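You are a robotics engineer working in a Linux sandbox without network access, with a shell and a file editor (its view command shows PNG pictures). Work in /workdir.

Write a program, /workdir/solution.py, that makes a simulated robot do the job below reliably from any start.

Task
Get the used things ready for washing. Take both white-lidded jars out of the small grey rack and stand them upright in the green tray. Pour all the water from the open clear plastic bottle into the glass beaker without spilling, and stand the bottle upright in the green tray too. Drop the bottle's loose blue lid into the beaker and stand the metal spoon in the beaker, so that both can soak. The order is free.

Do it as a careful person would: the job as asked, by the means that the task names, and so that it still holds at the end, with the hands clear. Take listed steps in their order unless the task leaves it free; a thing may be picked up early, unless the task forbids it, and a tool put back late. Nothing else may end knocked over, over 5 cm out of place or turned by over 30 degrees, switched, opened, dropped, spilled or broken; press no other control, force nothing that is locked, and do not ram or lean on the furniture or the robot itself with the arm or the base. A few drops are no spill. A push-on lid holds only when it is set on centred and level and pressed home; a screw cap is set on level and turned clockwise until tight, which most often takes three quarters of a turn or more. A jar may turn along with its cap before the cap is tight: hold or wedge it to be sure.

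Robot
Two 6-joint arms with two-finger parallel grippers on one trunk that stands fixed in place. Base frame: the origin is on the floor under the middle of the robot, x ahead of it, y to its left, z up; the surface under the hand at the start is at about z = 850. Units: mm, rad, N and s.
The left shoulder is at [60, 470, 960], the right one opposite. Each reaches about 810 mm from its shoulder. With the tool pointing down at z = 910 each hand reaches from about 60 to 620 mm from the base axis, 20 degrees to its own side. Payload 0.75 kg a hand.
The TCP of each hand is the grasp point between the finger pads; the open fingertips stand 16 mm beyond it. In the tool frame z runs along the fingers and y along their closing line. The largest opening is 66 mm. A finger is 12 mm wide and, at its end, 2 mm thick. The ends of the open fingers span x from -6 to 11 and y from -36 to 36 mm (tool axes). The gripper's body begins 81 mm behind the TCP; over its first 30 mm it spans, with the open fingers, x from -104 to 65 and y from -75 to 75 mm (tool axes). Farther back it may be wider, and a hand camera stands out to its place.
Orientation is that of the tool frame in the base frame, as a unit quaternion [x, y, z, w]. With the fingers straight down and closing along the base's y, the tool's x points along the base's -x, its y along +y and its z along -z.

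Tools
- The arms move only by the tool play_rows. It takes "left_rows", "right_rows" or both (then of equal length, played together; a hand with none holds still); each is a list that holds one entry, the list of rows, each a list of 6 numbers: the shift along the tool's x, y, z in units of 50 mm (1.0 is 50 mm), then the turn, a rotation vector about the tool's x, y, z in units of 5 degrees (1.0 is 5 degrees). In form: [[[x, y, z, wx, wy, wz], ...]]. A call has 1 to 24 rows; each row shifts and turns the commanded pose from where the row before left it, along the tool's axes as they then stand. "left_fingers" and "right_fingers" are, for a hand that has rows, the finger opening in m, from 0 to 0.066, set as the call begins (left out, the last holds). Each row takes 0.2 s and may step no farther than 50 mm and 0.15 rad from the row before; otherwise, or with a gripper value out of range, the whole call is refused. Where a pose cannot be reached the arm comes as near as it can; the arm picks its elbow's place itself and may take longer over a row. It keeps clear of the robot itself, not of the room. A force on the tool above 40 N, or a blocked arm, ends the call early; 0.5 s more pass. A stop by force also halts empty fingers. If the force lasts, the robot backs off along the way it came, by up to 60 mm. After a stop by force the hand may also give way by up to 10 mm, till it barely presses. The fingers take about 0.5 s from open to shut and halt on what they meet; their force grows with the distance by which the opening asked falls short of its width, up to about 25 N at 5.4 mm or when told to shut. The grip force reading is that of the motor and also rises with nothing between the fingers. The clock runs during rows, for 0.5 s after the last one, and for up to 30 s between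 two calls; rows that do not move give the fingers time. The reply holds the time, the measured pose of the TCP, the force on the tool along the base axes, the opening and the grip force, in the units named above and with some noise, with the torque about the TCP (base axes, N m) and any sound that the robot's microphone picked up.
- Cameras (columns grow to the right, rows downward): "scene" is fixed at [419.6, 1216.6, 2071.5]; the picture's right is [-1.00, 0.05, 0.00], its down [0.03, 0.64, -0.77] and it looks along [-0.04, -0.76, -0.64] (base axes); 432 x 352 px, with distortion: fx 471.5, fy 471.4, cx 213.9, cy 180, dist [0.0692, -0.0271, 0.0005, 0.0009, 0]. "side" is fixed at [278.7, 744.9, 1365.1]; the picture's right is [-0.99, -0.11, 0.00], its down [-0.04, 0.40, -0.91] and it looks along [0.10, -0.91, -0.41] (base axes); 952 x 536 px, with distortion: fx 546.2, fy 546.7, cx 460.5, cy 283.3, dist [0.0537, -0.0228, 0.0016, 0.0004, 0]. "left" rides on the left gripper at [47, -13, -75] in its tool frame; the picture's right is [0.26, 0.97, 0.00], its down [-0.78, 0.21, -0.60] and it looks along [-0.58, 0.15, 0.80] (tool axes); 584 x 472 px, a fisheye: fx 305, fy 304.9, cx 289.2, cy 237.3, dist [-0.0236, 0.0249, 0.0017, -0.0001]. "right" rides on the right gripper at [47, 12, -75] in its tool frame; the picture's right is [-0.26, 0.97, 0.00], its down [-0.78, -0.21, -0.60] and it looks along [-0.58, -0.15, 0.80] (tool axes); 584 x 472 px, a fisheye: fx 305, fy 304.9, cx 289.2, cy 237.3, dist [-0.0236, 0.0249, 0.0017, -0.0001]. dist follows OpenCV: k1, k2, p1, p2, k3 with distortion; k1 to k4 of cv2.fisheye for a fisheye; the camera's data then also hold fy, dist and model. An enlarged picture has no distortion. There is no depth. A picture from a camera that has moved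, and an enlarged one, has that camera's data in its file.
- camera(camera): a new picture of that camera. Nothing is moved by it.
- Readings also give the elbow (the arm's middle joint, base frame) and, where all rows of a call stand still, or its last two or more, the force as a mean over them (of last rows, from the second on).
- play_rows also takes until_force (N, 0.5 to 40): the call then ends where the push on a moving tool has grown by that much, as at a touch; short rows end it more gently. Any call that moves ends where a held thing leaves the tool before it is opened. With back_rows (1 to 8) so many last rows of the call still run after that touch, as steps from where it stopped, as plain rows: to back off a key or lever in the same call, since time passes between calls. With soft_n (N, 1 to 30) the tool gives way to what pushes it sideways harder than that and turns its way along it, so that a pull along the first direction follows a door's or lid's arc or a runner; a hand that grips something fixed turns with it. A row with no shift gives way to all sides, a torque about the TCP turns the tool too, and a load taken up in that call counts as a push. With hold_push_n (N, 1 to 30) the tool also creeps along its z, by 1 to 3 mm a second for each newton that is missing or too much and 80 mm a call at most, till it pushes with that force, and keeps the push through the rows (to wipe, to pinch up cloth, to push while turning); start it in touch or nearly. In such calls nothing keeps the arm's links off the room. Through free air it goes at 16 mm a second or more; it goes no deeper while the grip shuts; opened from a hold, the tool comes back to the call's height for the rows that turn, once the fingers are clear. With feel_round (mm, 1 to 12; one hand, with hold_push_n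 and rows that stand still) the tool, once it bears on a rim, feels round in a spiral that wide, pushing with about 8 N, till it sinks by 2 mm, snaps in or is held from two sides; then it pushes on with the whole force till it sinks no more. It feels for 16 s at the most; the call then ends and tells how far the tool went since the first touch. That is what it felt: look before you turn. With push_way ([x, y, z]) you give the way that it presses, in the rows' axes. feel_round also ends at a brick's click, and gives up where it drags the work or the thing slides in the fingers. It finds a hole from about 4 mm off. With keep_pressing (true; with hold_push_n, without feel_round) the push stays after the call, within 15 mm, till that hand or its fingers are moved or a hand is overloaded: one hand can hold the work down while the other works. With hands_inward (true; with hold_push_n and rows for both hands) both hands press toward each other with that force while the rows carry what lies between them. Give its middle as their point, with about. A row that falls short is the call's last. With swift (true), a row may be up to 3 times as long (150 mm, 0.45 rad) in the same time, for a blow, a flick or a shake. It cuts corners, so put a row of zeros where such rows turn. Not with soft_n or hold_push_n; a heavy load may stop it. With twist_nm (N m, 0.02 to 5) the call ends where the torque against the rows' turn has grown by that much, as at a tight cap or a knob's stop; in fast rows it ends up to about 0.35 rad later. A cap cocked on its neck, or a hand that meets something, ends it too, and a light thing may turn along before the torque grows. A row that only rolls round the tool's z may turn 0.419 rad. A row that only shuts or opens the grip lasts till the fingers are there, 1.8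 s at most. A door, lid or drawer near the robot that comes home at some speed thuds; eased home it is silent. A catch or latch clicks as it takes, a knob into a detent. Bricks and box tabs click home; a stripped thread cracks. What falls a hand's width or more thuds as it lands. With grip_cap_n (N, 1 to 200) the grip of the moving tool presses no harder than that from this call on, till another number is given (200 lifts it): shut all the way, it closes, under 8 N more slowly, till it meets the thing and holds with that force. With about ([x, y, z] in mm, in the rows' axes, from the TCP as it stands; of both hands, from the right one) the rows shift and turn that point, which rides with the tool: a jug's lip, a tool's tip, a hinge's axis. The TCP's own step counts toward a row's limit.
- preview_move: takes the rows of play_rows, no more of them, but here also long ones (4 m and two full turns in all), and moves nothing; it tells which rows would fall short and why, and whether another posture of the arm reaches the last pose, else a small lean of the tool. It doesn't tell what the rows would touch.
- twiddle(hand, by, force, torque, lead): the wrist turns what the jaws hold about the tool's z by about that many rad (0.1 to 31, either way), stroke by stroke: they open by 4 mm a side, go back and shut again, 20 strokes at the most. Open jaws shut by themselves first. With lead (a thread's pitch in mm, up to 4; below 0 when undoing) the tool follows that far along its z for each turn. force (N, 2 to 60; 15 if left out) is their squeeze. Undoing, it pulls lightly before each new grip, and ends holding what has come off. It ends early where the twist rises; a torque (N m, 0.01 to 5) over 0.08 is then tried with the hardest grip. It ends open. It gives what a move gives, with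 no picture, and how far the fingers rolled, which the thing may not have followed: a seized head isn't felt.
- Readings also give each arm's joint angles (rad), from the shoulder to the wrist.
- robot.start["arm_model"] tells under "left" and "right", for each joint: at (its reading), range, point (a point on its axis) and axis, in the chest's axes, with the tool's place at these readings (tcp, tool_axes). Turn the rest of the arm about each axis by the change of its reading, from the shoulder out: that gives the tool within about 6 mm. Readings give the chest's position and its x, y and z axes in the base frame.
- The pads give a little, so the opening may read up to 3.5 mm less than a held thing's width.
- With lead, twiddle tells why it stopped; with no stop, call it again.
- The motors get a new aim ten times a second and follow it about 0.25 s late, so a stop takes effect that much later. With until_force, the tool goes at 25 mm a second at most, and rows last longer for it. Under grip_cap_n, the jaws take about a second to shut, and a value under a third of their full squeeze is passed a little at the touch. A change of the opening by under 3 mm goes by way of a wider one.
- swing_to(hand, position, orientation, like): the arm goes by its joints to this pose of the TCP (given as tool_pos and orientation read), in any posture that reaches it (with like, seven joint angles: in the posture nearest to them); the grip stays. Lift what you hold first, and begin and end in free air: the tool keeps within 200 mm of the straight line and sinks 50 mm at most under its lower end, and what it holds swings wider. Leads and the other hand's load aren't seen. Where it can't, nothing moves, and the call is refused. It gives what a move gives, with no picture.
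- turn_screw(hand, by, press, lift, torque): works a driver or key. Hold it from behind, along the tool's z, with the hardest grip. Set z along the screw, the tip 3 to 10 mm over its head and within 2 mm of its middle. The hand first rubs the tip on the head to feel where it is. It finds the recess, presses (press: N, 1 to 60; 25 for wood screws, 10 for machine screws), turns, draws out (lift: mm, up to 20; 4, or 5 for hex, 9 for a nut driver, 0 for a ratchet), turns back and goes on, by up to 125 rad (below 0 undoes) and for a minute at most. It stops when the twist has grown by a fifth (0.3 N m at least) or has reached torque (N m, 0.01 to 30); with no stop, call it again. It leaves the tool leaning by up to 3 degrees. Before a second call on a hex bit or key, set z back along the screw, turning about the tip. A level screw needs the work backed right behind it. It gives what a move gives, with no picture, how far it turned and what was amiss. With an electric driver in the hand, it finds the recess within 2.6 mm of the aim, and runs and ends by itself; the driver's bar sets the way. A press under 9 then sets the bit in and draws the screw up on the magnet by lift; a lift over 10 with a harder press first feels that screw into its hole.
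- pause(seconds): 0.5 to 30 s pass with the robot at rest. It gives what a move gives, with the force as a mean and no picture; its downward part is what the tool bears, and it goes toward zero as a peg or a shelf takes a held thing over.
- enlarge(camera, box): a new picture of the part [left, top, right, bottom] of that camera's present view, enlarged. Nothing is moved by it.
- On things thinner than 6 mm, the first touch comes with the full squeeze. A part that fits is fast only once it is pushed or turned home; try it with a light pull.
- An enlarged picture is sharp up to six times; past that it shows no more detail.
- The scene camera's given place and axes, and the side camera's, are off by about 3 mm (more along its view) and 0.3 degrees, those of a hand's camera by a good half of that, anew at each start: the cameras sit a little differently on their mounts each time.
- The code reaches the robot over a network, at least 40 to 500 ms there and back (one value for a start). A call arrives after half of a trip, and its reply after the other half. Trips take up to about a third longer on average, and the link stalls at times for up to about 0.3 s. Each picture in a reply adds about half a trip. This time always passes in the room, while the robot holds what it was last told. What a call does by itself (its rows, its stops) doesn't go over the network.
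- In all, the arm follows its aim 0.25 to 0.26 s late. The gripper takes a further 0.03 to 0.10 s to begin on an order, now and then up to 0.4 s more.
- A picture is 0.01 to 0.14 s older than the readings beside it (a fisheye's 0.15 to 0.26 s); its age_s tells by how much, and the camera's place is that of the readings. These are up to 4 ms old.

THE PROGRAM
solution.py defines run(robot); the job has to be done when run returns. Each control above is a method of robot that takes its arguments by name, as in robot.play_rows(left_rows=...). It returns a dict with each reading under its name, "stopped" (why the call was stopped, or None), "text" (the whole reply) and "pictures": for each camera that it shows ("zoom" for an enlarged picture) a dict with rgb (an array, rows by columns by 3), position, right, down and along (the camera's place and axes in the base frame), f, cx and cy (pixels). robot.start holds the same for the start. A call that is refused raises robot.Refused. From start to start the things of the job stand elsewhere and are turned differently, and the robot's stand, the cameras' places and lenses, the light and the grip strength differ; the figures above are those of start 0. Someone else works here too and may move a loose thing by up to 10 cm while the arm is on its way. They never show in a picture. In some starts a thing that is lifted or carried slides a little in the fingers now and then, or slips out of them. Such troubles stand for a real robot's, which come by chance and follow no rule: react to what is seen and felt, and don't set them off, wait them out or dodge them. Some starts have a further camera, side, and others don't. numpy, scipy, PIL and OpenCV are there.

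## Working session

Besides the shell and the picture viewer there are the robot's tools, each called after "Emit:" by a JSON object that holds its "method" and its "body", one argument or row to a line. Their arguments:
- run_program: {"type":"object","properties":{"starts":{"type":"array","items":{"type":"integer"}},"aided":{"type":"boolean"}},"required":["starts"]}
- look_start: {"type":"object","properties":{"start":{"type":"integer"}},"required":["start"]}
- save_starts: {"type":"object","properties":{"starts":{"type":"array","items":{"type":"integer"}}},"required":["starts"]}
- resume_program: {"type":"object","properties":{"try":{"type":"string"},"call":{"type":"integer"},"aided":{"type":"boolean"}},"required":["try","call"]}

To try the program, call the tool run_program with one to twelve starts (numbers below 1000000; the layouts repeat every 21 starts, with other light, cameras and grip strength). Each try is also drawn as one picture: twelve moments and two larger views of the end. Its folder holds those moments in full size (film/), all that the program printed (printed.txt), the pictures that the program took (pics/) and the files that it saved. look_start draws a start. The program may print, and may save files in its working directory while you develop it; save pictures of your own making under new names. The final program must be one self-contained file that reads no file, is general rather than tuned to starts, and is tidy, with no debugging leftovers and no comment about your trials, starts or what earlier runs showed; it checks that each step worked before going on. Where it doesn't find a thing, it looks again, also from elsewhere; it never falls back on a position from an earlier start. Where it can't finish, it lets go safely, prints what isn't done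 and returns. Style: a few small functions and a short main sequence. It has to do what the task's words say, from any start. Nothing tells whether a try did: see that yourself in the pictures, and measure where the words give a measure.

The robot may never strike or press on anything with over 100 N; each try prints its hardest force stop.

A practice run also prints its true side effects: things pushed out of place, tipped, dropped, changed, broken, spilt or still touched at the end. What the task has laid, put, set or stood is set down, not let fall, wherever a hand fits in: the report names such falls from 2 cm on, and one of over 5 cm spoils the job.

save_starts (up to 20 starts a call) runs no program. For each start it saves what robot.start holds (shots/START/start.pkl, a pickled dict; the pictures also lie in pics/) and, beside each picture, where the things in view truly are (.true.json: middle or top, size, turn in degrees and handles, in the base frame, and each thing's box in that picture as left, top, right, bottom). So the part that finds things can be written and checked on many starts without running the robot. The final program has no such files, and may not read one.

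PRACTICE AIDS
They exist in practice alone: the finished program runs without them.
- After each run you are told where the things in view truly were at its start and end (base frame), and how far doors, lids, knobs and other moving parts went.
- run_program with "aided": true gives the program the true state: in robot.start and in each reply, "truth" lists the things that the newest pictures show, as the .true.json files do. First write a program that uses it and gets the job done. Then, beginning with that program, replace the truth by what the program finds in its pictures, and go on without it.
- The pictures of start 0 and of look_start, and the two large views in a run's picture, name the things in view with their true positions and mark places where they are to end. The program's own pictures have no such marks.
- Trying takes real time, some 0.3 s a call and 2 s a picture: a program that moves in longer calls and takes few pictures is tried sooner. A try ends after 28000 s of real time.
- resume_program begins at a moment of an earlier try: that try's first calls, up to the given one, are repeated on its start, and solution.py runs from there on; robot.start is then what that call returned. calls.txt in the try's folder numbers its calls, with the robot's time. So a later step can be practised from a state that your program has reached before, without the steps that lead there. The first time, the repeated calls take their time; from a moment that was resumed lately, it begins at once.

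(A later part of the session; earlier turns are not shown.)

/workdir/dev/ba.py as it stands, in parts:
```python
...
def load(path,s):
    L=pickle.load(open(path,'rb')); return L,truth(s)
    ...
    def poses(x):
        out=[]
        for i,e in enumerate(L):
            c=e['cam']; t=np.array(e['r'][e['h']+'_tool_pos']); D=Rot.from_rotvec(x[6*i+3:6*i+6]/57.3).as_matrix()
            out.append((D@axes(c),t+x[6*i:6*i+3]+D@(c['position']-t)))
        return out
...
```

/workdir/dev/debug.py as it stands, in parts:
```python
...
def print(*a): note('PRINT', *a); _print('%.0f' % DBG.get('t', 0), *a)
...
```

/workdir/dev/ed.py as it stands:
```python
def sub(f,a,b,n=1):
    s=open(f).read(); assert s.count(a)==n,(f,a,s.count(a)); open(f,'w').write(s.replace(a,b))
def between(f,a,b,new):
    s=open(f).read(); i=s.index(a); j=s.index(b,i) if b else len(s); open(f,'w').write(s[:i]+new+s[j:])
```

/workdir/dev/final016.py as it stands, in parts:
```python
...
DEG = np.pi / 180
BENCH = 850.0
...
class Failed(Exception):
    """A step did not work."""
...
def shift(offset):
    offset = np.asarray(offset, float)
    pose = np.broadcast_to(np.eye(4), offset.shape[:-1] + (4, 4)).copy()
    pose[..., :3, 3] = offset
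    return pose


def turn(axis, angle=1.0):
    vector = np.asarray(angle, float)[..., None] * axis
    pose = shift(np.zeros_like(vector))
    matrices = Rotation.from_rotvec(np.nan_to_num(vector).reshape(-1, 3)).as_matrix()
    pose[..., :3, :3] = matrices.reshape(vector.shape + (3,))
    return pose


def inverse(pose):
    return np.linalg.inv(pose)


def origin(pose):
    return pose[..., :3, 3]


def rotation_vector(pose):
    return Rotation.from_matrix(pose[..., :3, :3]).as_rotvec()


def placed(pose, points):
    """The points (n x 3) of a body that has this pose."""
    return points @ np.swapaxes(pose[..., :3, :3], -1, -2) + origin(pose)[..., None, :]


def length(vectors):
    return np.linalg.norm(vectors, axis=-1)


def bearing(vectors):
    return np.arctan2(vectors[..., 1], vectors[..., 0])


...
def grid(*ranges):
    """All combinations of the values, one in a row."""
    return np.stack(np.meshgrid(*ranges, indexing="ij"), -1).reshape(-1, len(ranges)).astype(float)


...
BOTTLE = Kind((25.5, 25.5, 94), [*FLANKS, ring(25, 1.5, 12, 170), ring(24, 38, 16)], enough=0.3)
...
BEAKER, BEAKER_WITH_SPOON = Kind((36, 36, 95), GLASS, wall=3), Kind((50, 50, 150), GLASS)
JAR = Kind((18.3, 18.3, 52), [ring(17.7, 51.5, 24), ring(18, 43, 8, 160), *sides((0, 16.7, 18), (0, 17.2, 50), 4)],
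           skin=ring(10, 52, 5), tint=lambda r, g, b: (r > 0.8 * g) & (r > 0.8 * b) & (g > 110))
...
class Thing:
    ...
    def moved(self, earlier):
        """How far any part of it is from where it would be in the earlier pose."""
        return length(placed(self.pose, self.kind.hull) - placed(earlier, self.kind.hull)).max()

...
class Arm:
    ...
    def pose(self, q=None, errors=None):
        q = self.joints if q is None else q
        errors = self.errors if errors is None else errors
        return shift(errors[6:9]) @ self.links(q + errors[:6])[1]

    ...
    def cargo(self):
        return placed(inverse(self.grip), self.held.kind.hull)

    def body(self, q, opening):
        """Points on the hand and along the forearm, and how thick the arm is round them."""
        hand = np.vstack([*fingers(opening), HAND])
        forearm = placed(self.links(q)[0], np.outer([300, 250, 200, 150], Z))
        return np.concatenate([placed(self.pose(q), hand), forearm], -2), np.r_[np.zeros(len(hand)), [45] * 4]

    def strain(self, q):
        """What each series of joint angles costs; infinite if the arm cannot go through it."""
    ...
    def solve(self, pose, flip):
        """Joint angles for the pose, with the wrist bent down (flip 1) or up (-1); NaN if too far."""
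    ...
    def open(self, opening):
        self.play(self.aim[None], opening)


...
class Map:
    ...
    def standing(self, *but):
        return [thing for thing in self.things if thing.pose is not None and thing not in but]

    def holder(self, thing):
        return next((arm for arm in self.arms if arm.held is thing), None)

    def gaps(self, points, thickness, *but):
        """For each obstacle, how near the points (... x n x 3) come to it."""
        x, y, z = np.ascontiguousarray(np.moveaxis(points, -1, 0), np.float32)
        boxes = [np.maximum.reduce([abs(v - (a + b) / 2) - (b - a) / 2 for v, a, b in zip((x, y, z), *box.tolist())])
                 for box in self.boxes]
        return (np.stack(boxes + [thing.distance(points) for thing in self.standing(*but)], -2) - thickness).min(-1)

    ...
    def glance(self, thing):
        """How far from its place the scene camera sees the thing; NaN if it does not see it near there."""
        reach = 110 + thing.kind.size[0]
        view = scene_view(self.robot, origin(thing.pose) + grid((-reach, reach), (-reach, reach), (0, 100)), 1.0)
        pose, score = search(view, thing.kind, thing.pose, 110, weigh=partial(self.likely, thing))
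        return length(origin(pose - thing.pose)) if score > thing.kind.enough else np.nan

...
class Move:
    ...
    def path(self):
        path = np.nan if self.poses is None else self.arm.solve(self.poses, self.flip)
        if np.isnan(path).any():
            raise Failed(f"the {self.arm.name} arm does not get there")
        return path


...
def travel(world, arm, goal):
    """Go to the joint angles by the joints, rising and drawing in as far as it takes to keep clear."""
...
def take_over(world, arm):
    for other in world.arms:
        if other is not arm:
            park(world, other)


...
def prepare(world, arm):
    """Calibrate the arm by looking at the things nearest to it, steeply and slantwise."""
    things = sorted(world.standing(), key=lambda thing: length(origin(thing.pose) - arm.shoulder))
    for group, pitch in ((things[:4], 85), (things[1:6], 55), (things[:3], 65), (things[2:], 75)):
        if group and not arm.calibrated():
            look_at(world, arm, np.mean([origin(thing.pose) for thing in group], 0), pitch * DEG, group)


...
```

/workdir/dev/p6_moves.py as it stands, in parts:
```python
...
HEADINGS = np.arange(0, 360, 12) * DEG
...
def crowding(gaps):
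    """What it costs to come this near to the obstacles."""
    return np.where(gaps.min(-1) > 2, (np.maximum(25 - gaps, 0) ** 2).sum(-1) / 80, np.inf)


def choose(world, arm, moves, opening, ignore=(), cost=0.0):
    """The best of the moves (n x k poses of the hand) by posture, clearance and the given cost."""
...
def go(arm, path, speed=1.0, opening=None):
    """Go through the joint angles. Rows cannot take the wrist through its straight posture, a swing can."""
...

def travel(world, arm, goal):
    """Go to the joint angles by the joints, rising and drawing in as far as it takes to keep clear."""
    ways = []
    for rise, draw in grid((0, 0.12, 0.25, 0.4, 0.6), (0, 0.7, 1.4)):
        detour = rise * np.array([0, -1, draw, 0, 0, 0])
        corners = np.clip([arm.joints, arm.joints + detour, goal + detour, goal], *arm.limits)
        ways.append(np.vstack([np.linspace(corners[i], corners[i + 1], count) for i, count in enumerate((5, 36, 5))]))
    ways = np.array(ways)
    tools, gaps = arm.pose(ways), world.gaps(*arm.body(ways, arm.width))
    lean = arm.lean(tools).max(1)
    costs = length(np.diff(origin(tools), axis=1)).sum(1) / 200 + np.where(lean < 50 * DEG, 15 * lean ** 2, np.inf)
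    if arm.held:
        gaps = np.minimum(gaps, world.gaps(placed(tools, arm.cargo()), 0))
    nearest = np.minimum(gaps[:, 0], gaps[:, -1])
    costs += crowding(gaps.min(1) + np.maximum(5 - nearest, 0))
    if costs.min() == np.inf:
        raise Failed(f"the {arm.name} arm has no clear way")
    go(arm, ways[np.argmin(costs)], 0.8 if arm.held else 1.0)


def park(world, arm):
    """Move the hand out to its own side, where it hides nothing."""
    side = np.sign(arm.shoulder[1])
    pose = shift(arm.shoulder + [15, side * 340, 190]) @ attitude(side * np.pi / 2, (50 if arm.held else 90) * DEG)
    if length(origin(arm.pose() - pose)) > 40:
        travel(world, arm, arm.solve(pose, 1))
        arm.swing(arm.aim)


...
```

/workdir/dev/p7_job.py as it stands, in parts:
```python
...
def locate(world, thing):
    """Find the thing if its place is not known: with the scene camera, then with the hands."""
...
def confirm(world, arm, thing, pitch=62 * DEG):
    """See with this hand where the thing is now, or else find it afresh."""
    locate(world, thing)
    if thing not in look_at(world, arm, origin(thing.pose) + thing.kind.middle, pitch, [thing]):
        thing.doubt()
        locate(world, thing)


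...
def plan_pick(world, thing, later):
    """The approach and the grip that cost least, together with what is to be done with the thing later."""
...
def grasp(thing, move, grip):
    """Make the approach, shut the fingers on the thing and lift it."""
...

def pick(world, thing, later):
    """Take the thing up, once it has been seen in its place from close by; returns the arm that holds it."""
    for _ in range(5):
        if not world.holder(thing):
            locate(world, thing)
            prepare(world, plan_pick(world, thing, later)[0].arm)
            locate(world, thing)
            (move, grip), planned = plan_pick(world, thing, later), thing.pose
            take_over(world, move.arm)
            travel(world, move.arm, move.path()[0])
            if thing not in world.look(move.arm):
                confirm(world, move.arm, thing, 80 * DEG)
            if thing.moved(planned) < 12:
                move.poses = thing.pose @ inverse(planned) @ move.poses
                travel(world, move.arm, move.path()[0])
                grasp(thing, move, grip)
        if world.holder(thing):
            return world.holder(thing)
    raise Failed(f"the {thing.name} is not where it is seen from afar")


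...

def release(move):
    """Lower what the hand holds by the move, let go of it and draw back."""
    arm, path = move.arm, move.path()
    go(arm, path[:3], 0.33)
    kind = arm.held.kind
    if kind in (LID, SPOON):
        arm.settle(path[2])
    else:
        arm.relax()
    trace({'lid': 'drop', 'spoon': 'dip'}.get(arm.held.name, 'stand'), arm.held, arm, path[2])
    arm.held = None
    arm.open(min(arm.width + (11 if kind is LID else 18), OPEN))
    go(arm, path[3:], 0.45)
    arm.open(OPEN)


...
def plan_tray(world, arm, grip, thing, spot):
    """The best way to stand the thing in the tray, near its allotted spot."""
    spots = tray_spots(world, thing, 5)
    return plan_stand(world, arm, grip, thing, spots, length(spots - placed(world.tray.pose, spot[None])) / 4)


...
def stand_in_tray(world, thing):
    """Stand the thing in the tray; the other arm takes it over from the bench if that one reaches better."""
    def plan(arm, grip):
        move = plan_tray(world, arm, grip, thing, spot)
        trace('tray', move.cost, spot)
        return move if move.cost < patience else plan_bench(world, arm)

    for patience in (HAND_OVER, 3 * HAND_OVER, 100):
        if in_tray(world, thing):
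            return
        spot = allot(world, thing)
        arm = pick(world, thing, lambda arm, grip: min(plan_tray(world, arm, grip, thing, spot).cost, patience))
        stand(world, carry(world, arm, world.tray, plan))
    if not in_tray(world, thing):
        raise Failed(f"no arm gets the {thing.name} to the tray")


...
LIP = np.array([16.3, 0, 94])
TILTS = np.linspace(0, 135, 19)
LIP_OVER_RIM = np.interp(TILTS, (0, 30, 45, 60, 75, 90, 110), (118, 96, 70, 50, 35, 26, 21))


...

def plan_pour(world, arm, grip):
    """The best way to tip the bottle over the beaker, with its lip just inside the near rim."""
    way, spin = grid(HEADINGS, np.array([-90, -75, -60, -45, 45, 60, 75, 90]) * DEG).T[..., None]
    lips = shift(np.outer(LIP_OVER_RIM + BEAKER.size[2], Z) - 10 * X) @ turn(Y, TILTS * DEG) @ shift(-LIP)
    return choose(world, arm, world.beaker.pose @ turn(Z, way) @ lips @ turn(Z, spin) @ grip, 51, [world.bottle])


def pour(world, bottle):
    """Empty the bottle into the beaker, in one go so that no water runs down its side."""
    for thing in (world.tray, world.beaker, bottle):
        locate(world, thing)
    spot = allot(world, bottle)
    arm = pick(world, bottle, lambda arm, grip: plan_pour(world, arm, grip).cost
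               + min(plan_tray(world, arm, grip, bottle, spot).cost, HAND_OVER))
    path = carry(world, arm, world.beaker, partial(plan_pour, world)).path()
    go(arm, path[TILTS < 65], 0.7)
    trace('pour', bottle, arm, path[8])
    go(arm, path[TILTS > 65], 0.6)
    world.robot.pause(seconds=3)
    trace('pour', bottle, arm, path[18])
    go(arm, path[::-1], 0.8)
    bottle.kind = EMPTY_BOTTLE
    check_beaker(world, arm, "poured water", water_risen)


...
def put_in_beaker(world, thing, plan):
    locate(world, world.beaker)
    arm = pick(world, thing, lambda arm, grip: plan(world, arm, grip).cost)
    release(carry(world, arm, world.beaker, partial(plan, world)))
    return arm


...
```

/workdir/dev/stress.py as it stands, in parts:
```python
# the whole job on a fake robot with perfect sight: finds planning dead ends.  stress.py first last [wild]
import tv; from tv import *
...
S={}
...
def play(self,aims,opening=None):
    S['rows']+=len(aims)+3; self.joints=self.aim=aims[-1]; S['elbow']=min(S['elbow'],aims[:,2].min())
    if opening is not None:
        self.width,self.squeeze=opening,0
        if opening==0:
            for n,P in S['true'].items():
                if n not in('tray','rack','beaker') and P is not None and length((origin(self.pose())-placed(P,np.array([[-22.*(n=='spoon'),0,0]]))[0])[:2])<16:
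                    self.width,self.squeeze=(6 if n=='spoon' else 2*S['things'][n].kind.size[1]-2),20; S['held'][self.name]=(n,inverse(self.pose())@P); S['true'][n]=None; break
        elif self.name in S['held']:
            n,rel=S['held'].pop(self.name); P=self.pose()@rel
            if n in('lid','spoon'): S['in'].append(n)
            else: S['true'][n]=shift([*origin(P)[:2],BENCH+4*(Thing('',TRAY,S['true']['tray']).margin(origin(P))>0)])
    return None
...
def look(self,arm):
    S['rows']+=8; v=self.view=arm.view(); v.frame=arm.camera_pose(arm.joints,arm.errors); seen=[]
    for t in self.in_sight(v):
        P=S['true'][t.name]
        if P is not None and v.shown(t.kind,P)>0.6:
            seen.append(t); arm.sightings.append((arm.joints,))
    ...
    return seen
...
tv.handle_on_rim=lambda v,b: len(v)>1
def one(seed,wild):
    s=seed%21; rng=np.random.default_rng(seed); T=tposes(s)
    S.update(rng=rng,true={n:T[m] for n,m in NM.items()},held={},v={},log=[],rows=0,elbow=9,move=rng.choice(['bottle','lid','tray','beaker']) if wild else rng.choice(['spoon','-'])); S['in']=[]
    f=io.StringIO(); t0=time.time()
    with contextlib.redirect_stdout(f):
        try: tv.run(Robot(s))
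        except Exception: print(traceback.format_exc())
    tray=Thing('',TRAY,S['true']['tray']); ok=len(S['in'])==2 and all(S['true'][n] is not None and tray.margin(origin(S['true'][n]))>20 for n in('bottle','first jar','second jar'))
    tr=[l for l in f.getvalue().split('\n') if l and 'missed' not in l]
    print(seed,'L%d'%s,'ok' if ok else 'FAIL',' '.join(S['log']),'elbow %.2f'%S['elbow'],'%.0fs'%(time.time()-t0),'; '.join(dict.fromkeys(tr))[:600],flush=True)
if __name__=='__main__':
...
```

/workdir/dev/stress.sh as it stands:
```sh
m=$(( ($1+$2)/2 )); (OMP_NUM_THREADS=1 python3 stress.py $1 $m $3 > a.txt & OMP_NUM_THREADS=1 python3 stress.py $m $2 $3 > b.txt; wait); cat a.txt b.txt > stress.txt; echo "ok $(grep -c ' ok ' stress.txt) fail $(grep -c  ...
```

View /workdir/dev/out.png

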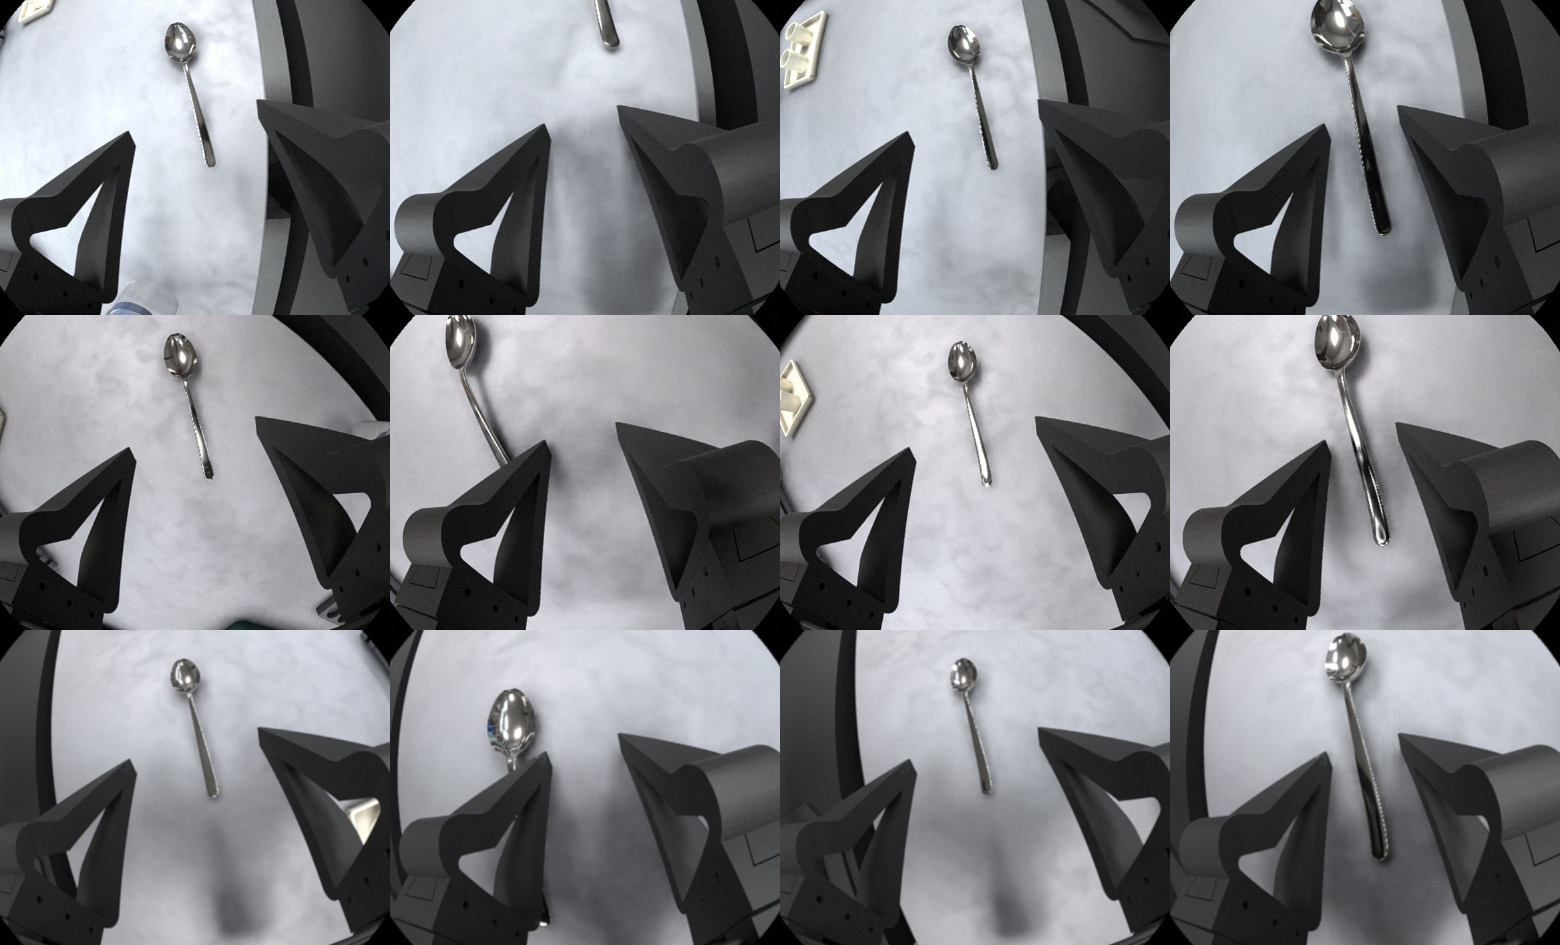

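```bash
cd /workdir/dev; cat > t18.py <<'E'
import pickle,glob,numpy as np
R=[]
for f in sorted(glob.glob('/workdir/runs/01[34]*/log.pkl')):
    L=pickle.load(open(f,'rb')); poured=False; looks={e[1]:e for e in L['events'] if e[0]=='look'}
    for e in L['events']:
        if e[0]=='dip': break
        if e[0]=='  see' and e[2]=='beaker' and e[1]>16:
            P,F=e[4],e[5]; mid=P[:3,3]+[0,0,47]; d=F[:3,3]-mid; lk=looks.get(e[1]); B=lk[4]['beaker'] if lk else None
            if B is None: continue
            err=P[:3,3]-B[:3,3]; u=d/np.linalg.norm(d)
            R.append((np.degrees(np.arcsin(u[2])),np.linalg.norm(d),e[3],np.linalg.norm(np.cross(err,u)),err@u))
R=np.array(R)
for lo,hi in((-5,8),(8,15),(15,22),(22,30),(30,45),(45,90)):
    m=(R[:,0]>=lo)&(R[:,0]<hi)&(R[:,1]<330)
    if m.any(): print(lo,hi,m.sum(),'score',np.percentile(R[m,2],[0,10,50]).round(2),'lat',np.percentile(R[m,3],[50,90]).round(1),'dep',np.percentile(R[m,4],[10,50,90]).round(1))
E
python3 t18.py
```

```text
-5 8 3 score [0.25 0.25 0.25] lat [1.  1.2] dep [3.1 3.1 4.9]
8 15 5 score [0.34 0.35 0.38] lat [6.  8.5] dep [-20.6   6.4   9. ]
15 22 3 score [0.22 0.22 0.23] lat [3.5 9.6] dep [-2.4  2.2  9.2]
22 30 20 score [0.39 0.4  0.46] lat [0.9 1.9] dep [-6.4  1.   6.1]
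30 45 120 score [0.42 0.47 0.58] lat [1.2 2.4] dep [-7.3  0.9  5. ]
45 90 110 score [0.21 0.57 0.64] lat [1.1 2.6] dep [-2.6  1.1  4.2]
```

```bash
cd /workdir/dev; mkdir -p old16; cp p[0-9]_*.py old16/; python3 - <<'E'
from ed import *
between('p7_job.py','def pick(world, thing, later):','def release(move):','''def take(world, thing, move, grip):
    """Take the thing up, if it is seen in its place from close by."""
    planned = thing.pose
    take_over(world, move.arm)
    travel(world, move.arm, move.path()[0])
    if thing not in world.look(move.arm):
        confirm(world, move.arm, thing, 80 * DEG)
    if thing.moved(planned) < 12:
        move.poses = thing.pose @ inverse(planned) @ move.poses
        travel(world, move.arm, move.path()[0])
        grasp(thing, move, grip)


def pick(world, thing, target, later):
    """Take the thing with the arm that suits it best, after a look at where it is to go; returns that arm."""
    ready = []
    for _ in range(7):
        locate(world, thing)
        move, grip = plan_pick(world, thing, later)
        if move.arm in ready:
            take(world, thing, move, grip)
        else:
            prepare(world, move.arm)
            confirm(world, move.arm, target)
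            ready.append(move.arm)
        if world.holder(thing):
            return move.arm
    raise Failed(f"the {thing.name} is not where it is seen from afar")


def carry(world, arm, target, plan):
    """Bring what the hand holds to the start of the planned move; plan again if the target has moved."""
    for tries in range(4):
        move, planned = plan(arm, arm.grip), target.pose
        travel(world, arm, move.path()[0])
        world.look(arm)
        if not tries and world.glance(target) > 10:
            confirm(world, arm, target)
        elif target.moved(planned) < 7:
            return move
    raise Failed(f"the {target.name} does not stay in place")


''')
sub('p7_job.py','''        arm = pick(world, thing, lambda arm, grip: min(plan_tray(world, arm, grip, thing, spot).cost, patience))
''','''        arm = pick(world, thing, world.tray,
                   lambda arm, grip: min(plan_tray(world, arm, grip, thing, spot).cost, patience))
''')
sub('p7_job.py','''pick(world, bottle, lambda arm, grip: plan_pour''','''pick(world, bottle, world.beaker, lambda arm, grip: plan_pour''')
sub('p7_job.py','''pick(world, thing, lambda arm, grip: plan(world''','''pick(world, thing, world.beaker, lambda arm, grip: plan(world''')
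sub('p7_job.py','''LIP_OVER_RIM = np.interp(TILTS, (0, 30, 45, 60, 75, 90, 110), (118, 96, 70, 50, 35, 26, 21))
''','''# Where the lip is at each tilt, from the middle of the beaker's mouth: the bottle starts low, beside the beaker.
LIP_PATH = (np.outer(np.interp(TILTS, (0, 30, 45, 60), (-85, -55, -32, -10)), X)
            + np.outer(np.interp(TILTS, (0, 45, 60, 75, 90, 110), (44, 56, 50, 35, 26, 21)), Z))
''')
sub('p7_job.py','''shift(np.outer(LIP_OVER_RIM + BEAKER.size[2], Z) - 10 * X) @ turn''','''shift(LIP_PATH + BEAKER.size[2] * Z) @ turn''')
sub('stress.py','''    if opening is not None:
''','''    if self.held and self.held.kind in (BOTTLE,JAR) and not S.get('pouring'):
        P=self.pose(aims)@inverse(self.grip); c=S['carry'].setdefault(self.held.name[:3],[0,0,0]); c[0]=max(c[0],P[:,2,3].max()-BENCH); c[1]=max(c[1],np.arccos(P[:,2,2].clip(-1,1)).max()/DEG); c[2]+=length(np.diff(origin(P),axis=0)).sum()
    if self.held and S.get('travel'):
        W=S['world']; S['gap']=min(S['gap'],W.gaps(placed(self.pose(aims[2:-2]),self.cargo()),0)[:,2:].min()) if len(aims)>5 else S['gap']
    if opening is not None:
''')
sub('stress.py','''def one(seed,wild):''','''_carry=tv.carry
def carry(world,arm,target,plan):
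    S['pouring']=False; S['travel']=True; m=_carry(world,arm,target,plan); S['travel']=False
    if arm.held.kind is BOTTLE:
        S['pouring']=True; S['log'].append('p%.1f'%m.cost); P=m.poses@inverse(arm.grip); S['log'].append('g%.0f'%world.gaps(placed(P[:9],BOTTLE.hull),0,world.beaker)[:,2:].min())
    return m
tv.carry=carry
def one(seed,wild):''')
sub('stress.py',"rows=0,elbow=9,","rows=0,elbow=9,carry={},gap=99,pouring=False,travel=False,")
sub('stress.py',"'elbow %.2f'%S['elbow'],","'elbow %.2f'%S['elbow'],' '.join('%s[h%.0f l%.0f d%.0f]'%(n,*c) for n,c in S['carry'].items()),'gap %.0f'%S['gap'],")
E
sh stress.sh 0 22; cut -c1-230 stress.txt
```

```text
ok 22 fail 0
0 L0 ok a10/304 bot:r p2.1 g58 a8/213 bot:r t2 a6/46 fir:l t2 a2/15 sec:l t1 lid:l spo:r elbow 0.87 bot[h50 l1 d105] fir[h122 l22 d535] sec[h53 l1 d275] gap 22 17s 
1 L1 ok a18/323 bot:r p1.1 g20 a17/323 bot:r t1 a16/55 fir:l t6 a7/15 sec:l t7 lid:l spo:r moved spoon to [ 438. -268.] spo:r elbow 0.73 bot[h45 l0 d210] fir[h127 l9 d518] sec[h201 l36 d653] gap 19 18s 
2 L2 ok a17/142 bot:l p2.2 g107 a30/183 bot:l t3 a4/46 fir:l t2 a1/15 sec:l t1 lid:l spo:r elbow 0.64 bot[h45 l9 d252] fir[h121 l26 d525] sec[h59 l0 d280] gap 23 14s 
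3 L3 ok a15/186 bot:r p3.0 g45 a14/187 bot:r t7 a7/54 fir:l t2 a2/15 sec:l t1 lid:l spo:r elbow 0.64 bot[h164 l8 d491] fir[h84 l11 d376] sec[h51 l0 d234] gap 22 18s 
4 L4 ok a9/132 bot:r p1.1 g89 a8/107 bot:r t2 a6/36 fir:l t2 a2/15 sec:l t1 lid:l spo:r elbow 0.92 bot[h148 l8 d578] fir[h137 l19 d543] sec[h49 l2 d253] gap 21 12s 
5 L5 ok a14/112 bot:r p2.1 g75 a12/112 bot:r t7 a5/45 fir:l t1 a1/15 sec:l t1 lid:r spo:r elbow 0.70 bot[h47 l1 d118] fir[h121 l25 d510] sec[h56 l0 d263] gap 23 12s 
6 L6 ok a8/173 bot:r p1.1 g121 a8/154 bot:r t1 a6/48 fir:l t3 a1/15 sec:l t1 lid:l spo:r moved spoon to [ 377. -232.] spo:r elbow 0.78 bot[h163 l7 d644] fir[h136 l8 d538] sec[h87 l8 d351] gap 26 13s 
7 L7 ok a10/192 bot:r p0.9 g63 a13/257 bot:r t4 a7/38 fir:l t2 a3/15 sec:r t1 lid:r spo:r elbow 0.92 bot[h45 l0 d165] fir[h91 l7 d419] sec[h56 l6 d367] gap 21 14s 
8 L8 ok a11/220 bot:r p3.1 g53 a9/218 bot:r t2 a7/46 fir:l t2 a2/15 sec:l t1 lid:l spo:r elbow 0.65 bot[h256 l24 d684] fir[h121 l23 d483] sec[h51 l0 d234] gap 22 17s 
9 L9 ok a7/404 bot:l p2.2 g72 a29/176 bot:l t2 a3/41 fir:l t1 a1/15 sec:l t1 lid:l spo:r moved spoon to [ 437. -244.] spo:r elbow 0.78 bot[h45 l3 d216] fir[h81 l24 d380] sec[h51 l5 d258] gap 23 19s 
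10 L10 ok a8/270 bot:r p1.0 g89 a7/207 bot:r t1 a5/49 fir:l t3 a1/15 sec:l t0 lid:r spo:r elbow 0.89 bot[h138 l7 d515] fir[h52 l3 d292] sec[h51 l0 d211] gap 21 13s 
11 L11 ok a14/466 bot:r p3.0 g21 a23/247 bot:r t1 a12/40 fir:r t3 a2/15 sec:r t1 lid:r spo:r moved spoon to [ 318. -473.] spo:r elbow 0.89 bot[h168 l24 d481] fir[h128 l7 d555] sec[h56 l5 d350] gap 21 24s 
12 L12 ok a20/281 bot:r p1.0 g68 a66/398 bot:r tinf a9/238 bot:l t1 a6/54 fir:l t2 a2/15 sec:l t1 lid:r spo:r elbow 0.94 bot[h58 l6 d495] fir[h119 l32 d472] sec[h51 l0 d223] gap 22 27s 
13 L13 ok a13/241 bot:r p1.0 g23 a14/244 bot:r t1 a12/46 fir:l t4 a4/15 sec:l t4 lid:l spo:r elbow 0.74 bot[h45 l0 d101] fir[h92 l16 d469] sec[h88 l4 d352] gap 22 14s 
14 L14 ok a14/128 bot:r p2.8 g148 a12/128 bot:r t4 a7/38 fir:l t3 a2/15 sec:l t1 lid:l spo:r moved spoon to [ 453. -417.] spo:r elbow 0.78 bot[h335 l49 d1060] fir[h216 l14 d634] sec[h49 l1 d284] gap 21 14s 
15 L15 ok a11/99 bot:r p2.9 g31 a10/99 bot:r t4 a6/59 fir:l t2 a2/15 sec:l t2 lid:l spo:r elbow 0.89 bot[h137 l4 d521] fir[h122 l28 d532] sec[h84 l2 d331] gap 26 12s 
16 L16 ok a11/258 bot:r p1.1 g86 a11/247 bot:r t3 a7/57 fir:l t2 a2/15 sec:l t2 lid:l spo:r elbow 0.80 bot[h140 l8 d578] fir[h120 l23 d479] sec[h86 l14 d314] gap 27 16s 
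17 L17 ok a15/176 bot:r p2.1 g61 a18/137 bot:r t3 a9/40 fir:l t4 a4/15 sec:r t3 lid:r spo:r elbow 0.85 bot[h45 l1 d179] fir[h139 l7 d519] sec[h49 l0 d293] gap 21 11s 
18 L18 ok a11/164 bot:r p2.7 g113 a9/162 bot:r t2 a7/55 fir:l t2 a2/15 sec:l t2 lid:l spo:r elbow 0.74 bot[h369 l41 d1122] fir[h121 l34 d524] sec[h58 l0 d271] gap 24 13s 
19 L19 ok a14/351 bot:r p1.1 g41 a16/292 bot:r t2 a10/41 fir:l t4 a5/15 sec:r t1 lid:l spo:r elbow 0.85 bot[h65 l6 d530] fir[h137 l7 d533] sec[h95 l2 d414] gap 24 15s 
20 L20 ok a10/360 bot:r p1.1 g75 a9/222 bot:r t1 a6/45 fir:l t3 a2/15 sec:l t2 lid:r spo:r elbow 0.95 bot[h160 l8 d614] fir[h134 l21 d528] sec[h89 l5 d329] gap 26 14s 
21 L0 ok a11/254 bot:r p2.0 g74 a9/217 bot:r t2 a7/49 fir:l t3 a2/15 sec:l t1 lid:l spo:r moved spoon to [ 323. -279.] spo:r elbow 0.87 bot[h45 l0 d93] fir[h89 l16 d469] sec[h49 l3 d281] gap 21 13s 
```

```bash
cd /workdir/dev; python3 - <<'E'
from ed import *
between('p6_moves.py','def travel(world, arm, goal):','def park(world, arm):','''ACROSS, ALOFT = (np.interp(np.arange(46), (0, 4, 41, 45), shares) for shares in ((0, 0, 1, 1), (0, 1, 1, 0)))


def joint_ways(arm, goal):
    """Ways on which all joints turn evenly, with the arm raised and drawn in more or less."""
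    detours = np.array([rise * np.array([0, -1, draw, 0, 0, 0])
                        for rise, draw in grid((0, 0.12, 0.25, 0.4, 0.6), (0, 0.7, 1.4))])
    return np.clip(arm.joints + np.outer(ACROSS, goal - arm.joints) + ALOFT[:, None] * detours[:, None], *arm.limits)


def straight_ways(arm, goal):
    """Ways on which the hand goes straight and turns evenly, raised more or less; what is upright stays so."""
    start, end = arm.pose(), arm.pose(goal)
    poses = (shift(origin(start) + np.outer(ACROSS, origin(end - start)))
             @ turn(rotation_vector(end @ inverse(start)), ACROSS) @ shift(-origin(start)) @ start)
    ways = arm.solve(shift(np.outer((0, 20, 45, 75, 110), ALOFT)[..., None] * Z) @ poses, np.sign(goal[4]))
    return ways[(arm.strain(ways) < 6) & (length(ways[:, 0] - arm.joints) < 0.01)]


def travel(world, arm, goal):
    """Go to the joint angles by the shortest way that keeps clear of everything, and what is held upright."""
    ways = joint_ways(arm, goal)
    if arm.held:
        ways = np.vstack([ways, straight_ways(arm, goal)])
    tools, gaps = arm.pose(ways), world.gaps(*arm.body(ways, arm.width))
    lean = arm.lean(tools).max(1)
    costs = length(np.diff(origin(tools), axis=1)).sum(1) / 200 + np.where(lean < 50 * DEG, 15 * lean ** 2, np.inf)
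    if arm.held:
        gaps = np.minimum(gaps, world.gaps(placed(tools, arm.cargo()), 0))
    nearest = np.minimum(gaps[:, 0], gaps[:, -1])
    costs += crowding(gaps.min(1) + np.maximum(5 - nearest, 0))
    if costs.min() == np.inf:
        raise Failed(f"the {arm.name} arm has no clear way")
    go(arm, ways[np.argmin(costs)], 0.8 if arm.held else 1.0)


''')
between('p7_job.py','def plan_pour(world, arm, grip):','def pour(world, bottle):','''def plan_pour(world, arm, grip):
    """The best way to tip the bottle over the beaker, from a place to which it is not carried far."""
    way, spin = grid(HEADINGS, np.array([-90, -75, -60, -45, 45, 60, 75, 90]) * DEG).T[..., None]
    lips = shift(LIP_PATH + BEAKER.size[2] * Z) @ turn(Y, TILTS * DEG) @ shift(-LIP)
    moves = world.beaker.pose @ turn(Z, way) @ lips @ turn(Z, spin) @ grip
    here = arm.pose() if arm.held else world.bottle.pose
    return choose(world, arm, moves, 51, [world.bottle], length(origin(moves[:, 0] - here)) / 50)


''')
sub('stress.py',"S['log'].append('p%.1f'%m.cost)","S['log'].append('p%.1f'%arm.strain(m.path())+'/%.0f'%world.gaps(*arm.body(m.path(),51)).min())")
E
sh stress.sh 0 22; sed 's/ a[0-9]*\/[0-9]*//g' stress.txt | cut -c1-230
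```

```text
ok 22 fail 0
0 L0 ok bot:r p0.7/14 g71 bot:r t2 fir:l t2 sec:l t1 lid:l spo:r elbow 0.87 bot[h45 l0 d96] fir[h49 l0 d375] sec[h53 l1 d275] gap 21 16s 
1 L1 ok bot:r p0.6/19 g20 bot:r t1 fir:l t6 sec:l t7 lid:l spo:r moved spoon to [ 438. -268.] spo:r elbow 0.73 bot[h45 l0 d209] fir[h94 l0 d456] sec[h201 l36 d653] gap 20 16s 
2 L2 ok bot:l p0.8/14 g125 bot:l t3 fir:l t2 sec:l t1 lid:l spo:r elbow 0.64 bot[h45 l9 d231] fir[h49 l0 d355] sec[h59 l0 d280] gap 21 13s 
3 L3 ok bot:r p0.6/14 g135 bot:r t7 fir:l t2 sec:l t1 lid:l spo:r elbow 0.64 bot[h213 l35 d770] fir[h49 l0 d301] sec[h51 l0 d234] gap 22 15s 
4 L4 ok bot:r p0.6/18 g81 bot:r t2 fir:l t2 sec:l t1 lid:l spo:r elbow 0.95 bot[h342 l34 d921] fir[h49 l0 d341] sec[h69 l0 d282] gap 21 11s 
5 L5 ok bot:r p0.6/14 g75 bot:r t7 fir:l t1 sec:l t1 lid:r spo:r elbow 0.70 bot[h45 l0 d116] fir[h49 l0 d347] sec[h56 l0 d263] gap 21 12s 
6 L6 ok bot:r p0.7/19 g34 bot:r t1 fir:l t3 sec:l t1 lid:l spo:r moved spoon to [ 377. -232.] spo:r elbow 0.78 bot[h120 l0 d428] fir[h136 l8 d538] sec[h69 l0 d308] gap 23 13s 
7 L7 ok bot:r p0.5/19 g63 bot:r t4 fir:l t2 sec:r t1 lid:r spo:r elbow 0.85 bot[h45 l0 d165] fir[h94 l0 d417] sec[h56 l6 d367] gap 22 14s 
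8 L8 ok bot:r p0.7/14 g60 bot:r t2 fir:l t2 sec:l t1 lid:l spo:r elbow 0.65 bot[h254 l26 d697] fir[h49 l0 d304] sec[h51 l0 d234] gap 21 16s 
9 L9 ok bot:l p0.7/14 g72 bot:l t2 fir:l t1 sec:l t1 lid:l spo:r moved spoon to [ 437. -244.] spo:r elbow 0.78 bot[h45 l0 d213] fir[h69 l0 d322] sec[h51 l5 d258] gap 23 20s 
10 L10 ok bot:r p0.7/19 g101 bot:r t1 fir:l t3 sec:l t0 lid:r spo:r elbow 0.89 bot[h65 l0 d182] fir[h52 l3 d292] sec[h51 l0 d211] gap 22 15s 
11 L11 ok bot:r p0.7/14 g25 bot:r t1 fir:r t3 sec:r t1 lid:r spo:r moved spoon to [ 318. -473.] spo:r elbow 0.80 bot[h166 l23 d485] fir[h94 l0 d483] sec[h69 l0 d324] gap 24 23s 
12 L12 ok bot:r p0.6/19 g119 bot:r tinf bot:l t1 fir:l t2 sec:l t1 lid:r spo:r elbow 0.92 bot[h90 l0 d249] fir[h69 l0 d312] sec[h51 l0 d223] gap 22 23s 
13 L13 ok bot:r p0.6/19 g23 bot:r t1 fir:l t4 sec:l t4 lid:l spo:r elbow 0.74 bot[h45 l0 d101] fir[h69 l0 d407] sec[h69 l0 d311] gap 22 13s 
14 L14 ok bot:r p0.6/14 g148 bot:r t4 fir:l t3 sec:l t1 lid:l spo:r moved spoon to [ 453. -417.] spo:r elbow 0.78 bot[h335 l49 d1060] fir[h159 l0 d552] sec[h69 l0 d313] gap 23 13s 
15 L15 ok bot:r p0.8/13 g28 bot:r t4 fir:l t2 sec:l t2 lid:l spo:r elbow 0.89 bot[h419 l34 d1130] fir[h49 l0 d355] sec[h69 l0 d300] gap 21 12s 
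16 L16 ok bot:r p0.6/19 g97 bot:r t3 fir:l t2 sec:l t2 lid:l spo:r elbow 0.80 bot[h120 l0 d361] fir[h49 l0 d308] sec[h69 l0 d263] gap 18 14s 
17 L17 ok bot:r p0.7/14 g78 bot:r t3 fir:l t4 sec:r t3 lid:r spo:r elbow 0.78 bot[h45 l0 d165] fir[h94 l0 d414] sec[h69 l0 d323] gap 26 11s 
18 L18 ok bot:r p0.6/14 g131 bot:r t2 fir:l t2 sec:l t2 lid:l spo:r elbow 0.74 bot[h364 l39 d1126] fir[h94 l0 d431] sec[h58 l0 d271] gap 24 13s 
19 L19 ok bot:r p0.5/19 g55 bot:r t2 fir:l t4 sec:r t1 lid:l spo:r elbow 0.85 bot[h65 l0 d250] fir[h137 l7 d533] sec[h95 l2 d414] gap 23 14s 
20 L20 ok bot:r p0.6/19 g31 bot:r t1 fir:l t3 sec:l t2 lid:r spo:r elbow 0.92 bot[h120 l0 d378] fir[h69 l0 d350] sec[h69 l0 d284] gap 23 16s 
21 L0 ok bot:r p0.6/14 g74 bot:r t2 fir:l t3 sec:l t1 lid:l spo:r moved spoon to [ 323. -279.] spo:r elbow 0.87 bot[h45 l0 d93] fir[h49 l0 d376] sec[h69 l0 d310] gap 21 15s 
```

```bash
cd /workdir/dev; cat > t19.py <<'E'
import stress; from stress import *
class Done(BaseException): pass
def carry(world,arm,target,plan):
    m=plan(arm,arm.grip); q=m.path(); P=m.poses@inverse(arm.grip); B=origin(world.beaker.pose); H=arm.pose()
    g=world.gaps(*arm.body(q,51)); k=np.unravel_index(g.argmin(),g.shape); names=['box%d'%i for i in range(len(world.boxes))]+[t.name for t in world.standing()]
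    ws=straight_ways(arm,q[0])
    print(arm.name,'pitch %.0f'%(np.arcsin(-arm.grip[2,2])/DEG),'beaker',B[:2],'from',origin(H)[:2]-B[:2],'head %.0f'%(bearing(H[:3,2])/DEG),'to',origin(P[0])[:2]-B[:2],'head %.0f'%(bearing(m.poses[0][:3,2])/DEG),'q',arm.joints,q[0],'gap %.0f'%g.min(),names[k[1]],'tilt',TILTS[k[0]],'straight',len(ws),[(names[x.argmin()],int(x.min())) for x in (np.minimum(world.gaps(*arm.body(ws,51)),world.gaps(placed(arm.pose(ws),arm.cargo()),0)).min(1) if len(ws) else [])],file=sys.stderr)
    raise Done
tv.carry=carry
for s in map(int,sys.argv[1:]):
    print(s,end=' ',file=sys.stderr)
    try: one(s,False)
    except Done: pass
E
python3 t19.py 0 3 4 6 8 11 14 15 16 18 20 2>&1
```

```text
0 right pitch 20 beaker [350.7  16.7] from [130.4 -94.3] head 84 to [ 82.  -59.5] head 99 q [ 0.5  0.5  1.6  1.6  0.9 -2.1] [ 0.5  0.6  1.5  1.5  1.1 -2.1] gap 14 beaker tilt 67.5 straight 5 [('beaker', 34), ('beaker', 34), ('beaker', 34), ('beaker', 34), ('beaker', 34)]
3 right pitch 20 beaker [383. -43.] from [192.  -30.3] head 60 to [ 82.  -59.5] head 99 q [ 0.5  0.6  1.5 -1.3 -0.5  1. ] [ 0.4  0.6  1.6  1.4  1.2 -2.1] gap 14 beaker tilt 67.5 straight 0 []
4 right pitch 32 beaker [295.4 -51.5] from [ 215.9 -149.6] head -48 to [ 82.  -59.5] head 99 q [ 0.8  0.7  1.2 -0.9  1.5  1.9] [ 0.5  0.4  1.8  1.4  1.  -2. ] gap 18 beaker tilt 60.0 straight 0 []
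6 right pitch 40 beaker [305.4 -51.3] from [ 294.3 -131.1] head -12 to [ 50.6 -87.7] head 75 q [ 0.7  0.6  1.3 -1.   0.8  1.4] [ 0.6  0.1  2.2  1.2  0.5 -1.8] gap 19 beaker tilt 60.0 straight 2 [('spoon', 34), ('spoon', 34)]
8 right pitch 20 beaker [265.8 -66.3] from [ 252.8 -129.4] head 36 to [ 92.5 -41.2] head 111 q [ 0.5  0.3  2.1 -0.3 -0.5  0.2] [ 0.5  0.4  1.8  1.4  1.2 -2.2] gap 14 beaker tilt 67.5 straight 0 []
11 right pitch 20 beaker [ 354.8 -134.4] from [ 191.4 -194.8] head 12 to [ 67.8 -75.3] head 87 q [ 0.4  0.2  2.2  0.2 -0.5 -0.2] [ 0.2  0.3  2.   1.5  1.1 -2.3] gap 14 beaker tilt 67.5 straight 0 []
14 right pitch 20 beaker [347.2 -81.1] from [ 201.  -172.3] head -24 to [ 82.  -59.5] head 99 q [ 0.7  0.5  1.8 -1.5  1.   2.2] [ 0.3  0.5  1.8  1.4  1.2 -2.1] gap 14 beaker tilt 67.5 straight 0 []
15 right pitch 20 beaker [437.7 101.2] from [ 102.2 -202.3] head -24 to [ 82.  -59.5] head 84 q [ 1.   0.8  1.2 -1.3  1.2  1.9] [ 0.6  0.8  1.2  1.5  0.7 -1.8] gap 13 beaker tilt 75.0 straight 0 []
16 right pitch 40 beaker [306.  -26.4] from [ 168.1 -222.8] head -60 to [ 50.6 -87.7] head 75 q [ 0.8  0.6  1.4 -0.8  1.5  2.1] [ 0.7  0.1  2.1  1.3  0.5 -1.6] gap 19 beaker tilt 60.0 straight 2 [('beaker', 34), ('beaker', 34)]
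18 right pitch 20 beaker [318.6  33.8] from [ 237.9 -211.3] head -24 to [ 82.  -59.5] head 99 q [ 0.9  0.7  1.4 -1.4  1.2  2. ] [ 0.6  0.5  1.6  1.5  1.  -2.1] gap 14 beaker tilt 67.5 straight 0 []
20 right pitch 40 beaker [ 326.4 -102.8] from [ 232.8 -180. ] head -48 to [ 67.8 -75.3] head 87 q [ 0.7  0.7  1.2 -0.9  1.3  1.8] [ 0.4  0.3  1.9  1.1  0.9 -1.8] gap 19 beaker tilt 60.0 straight 2 [('spoon', 31), ('spoon', 31)]
```

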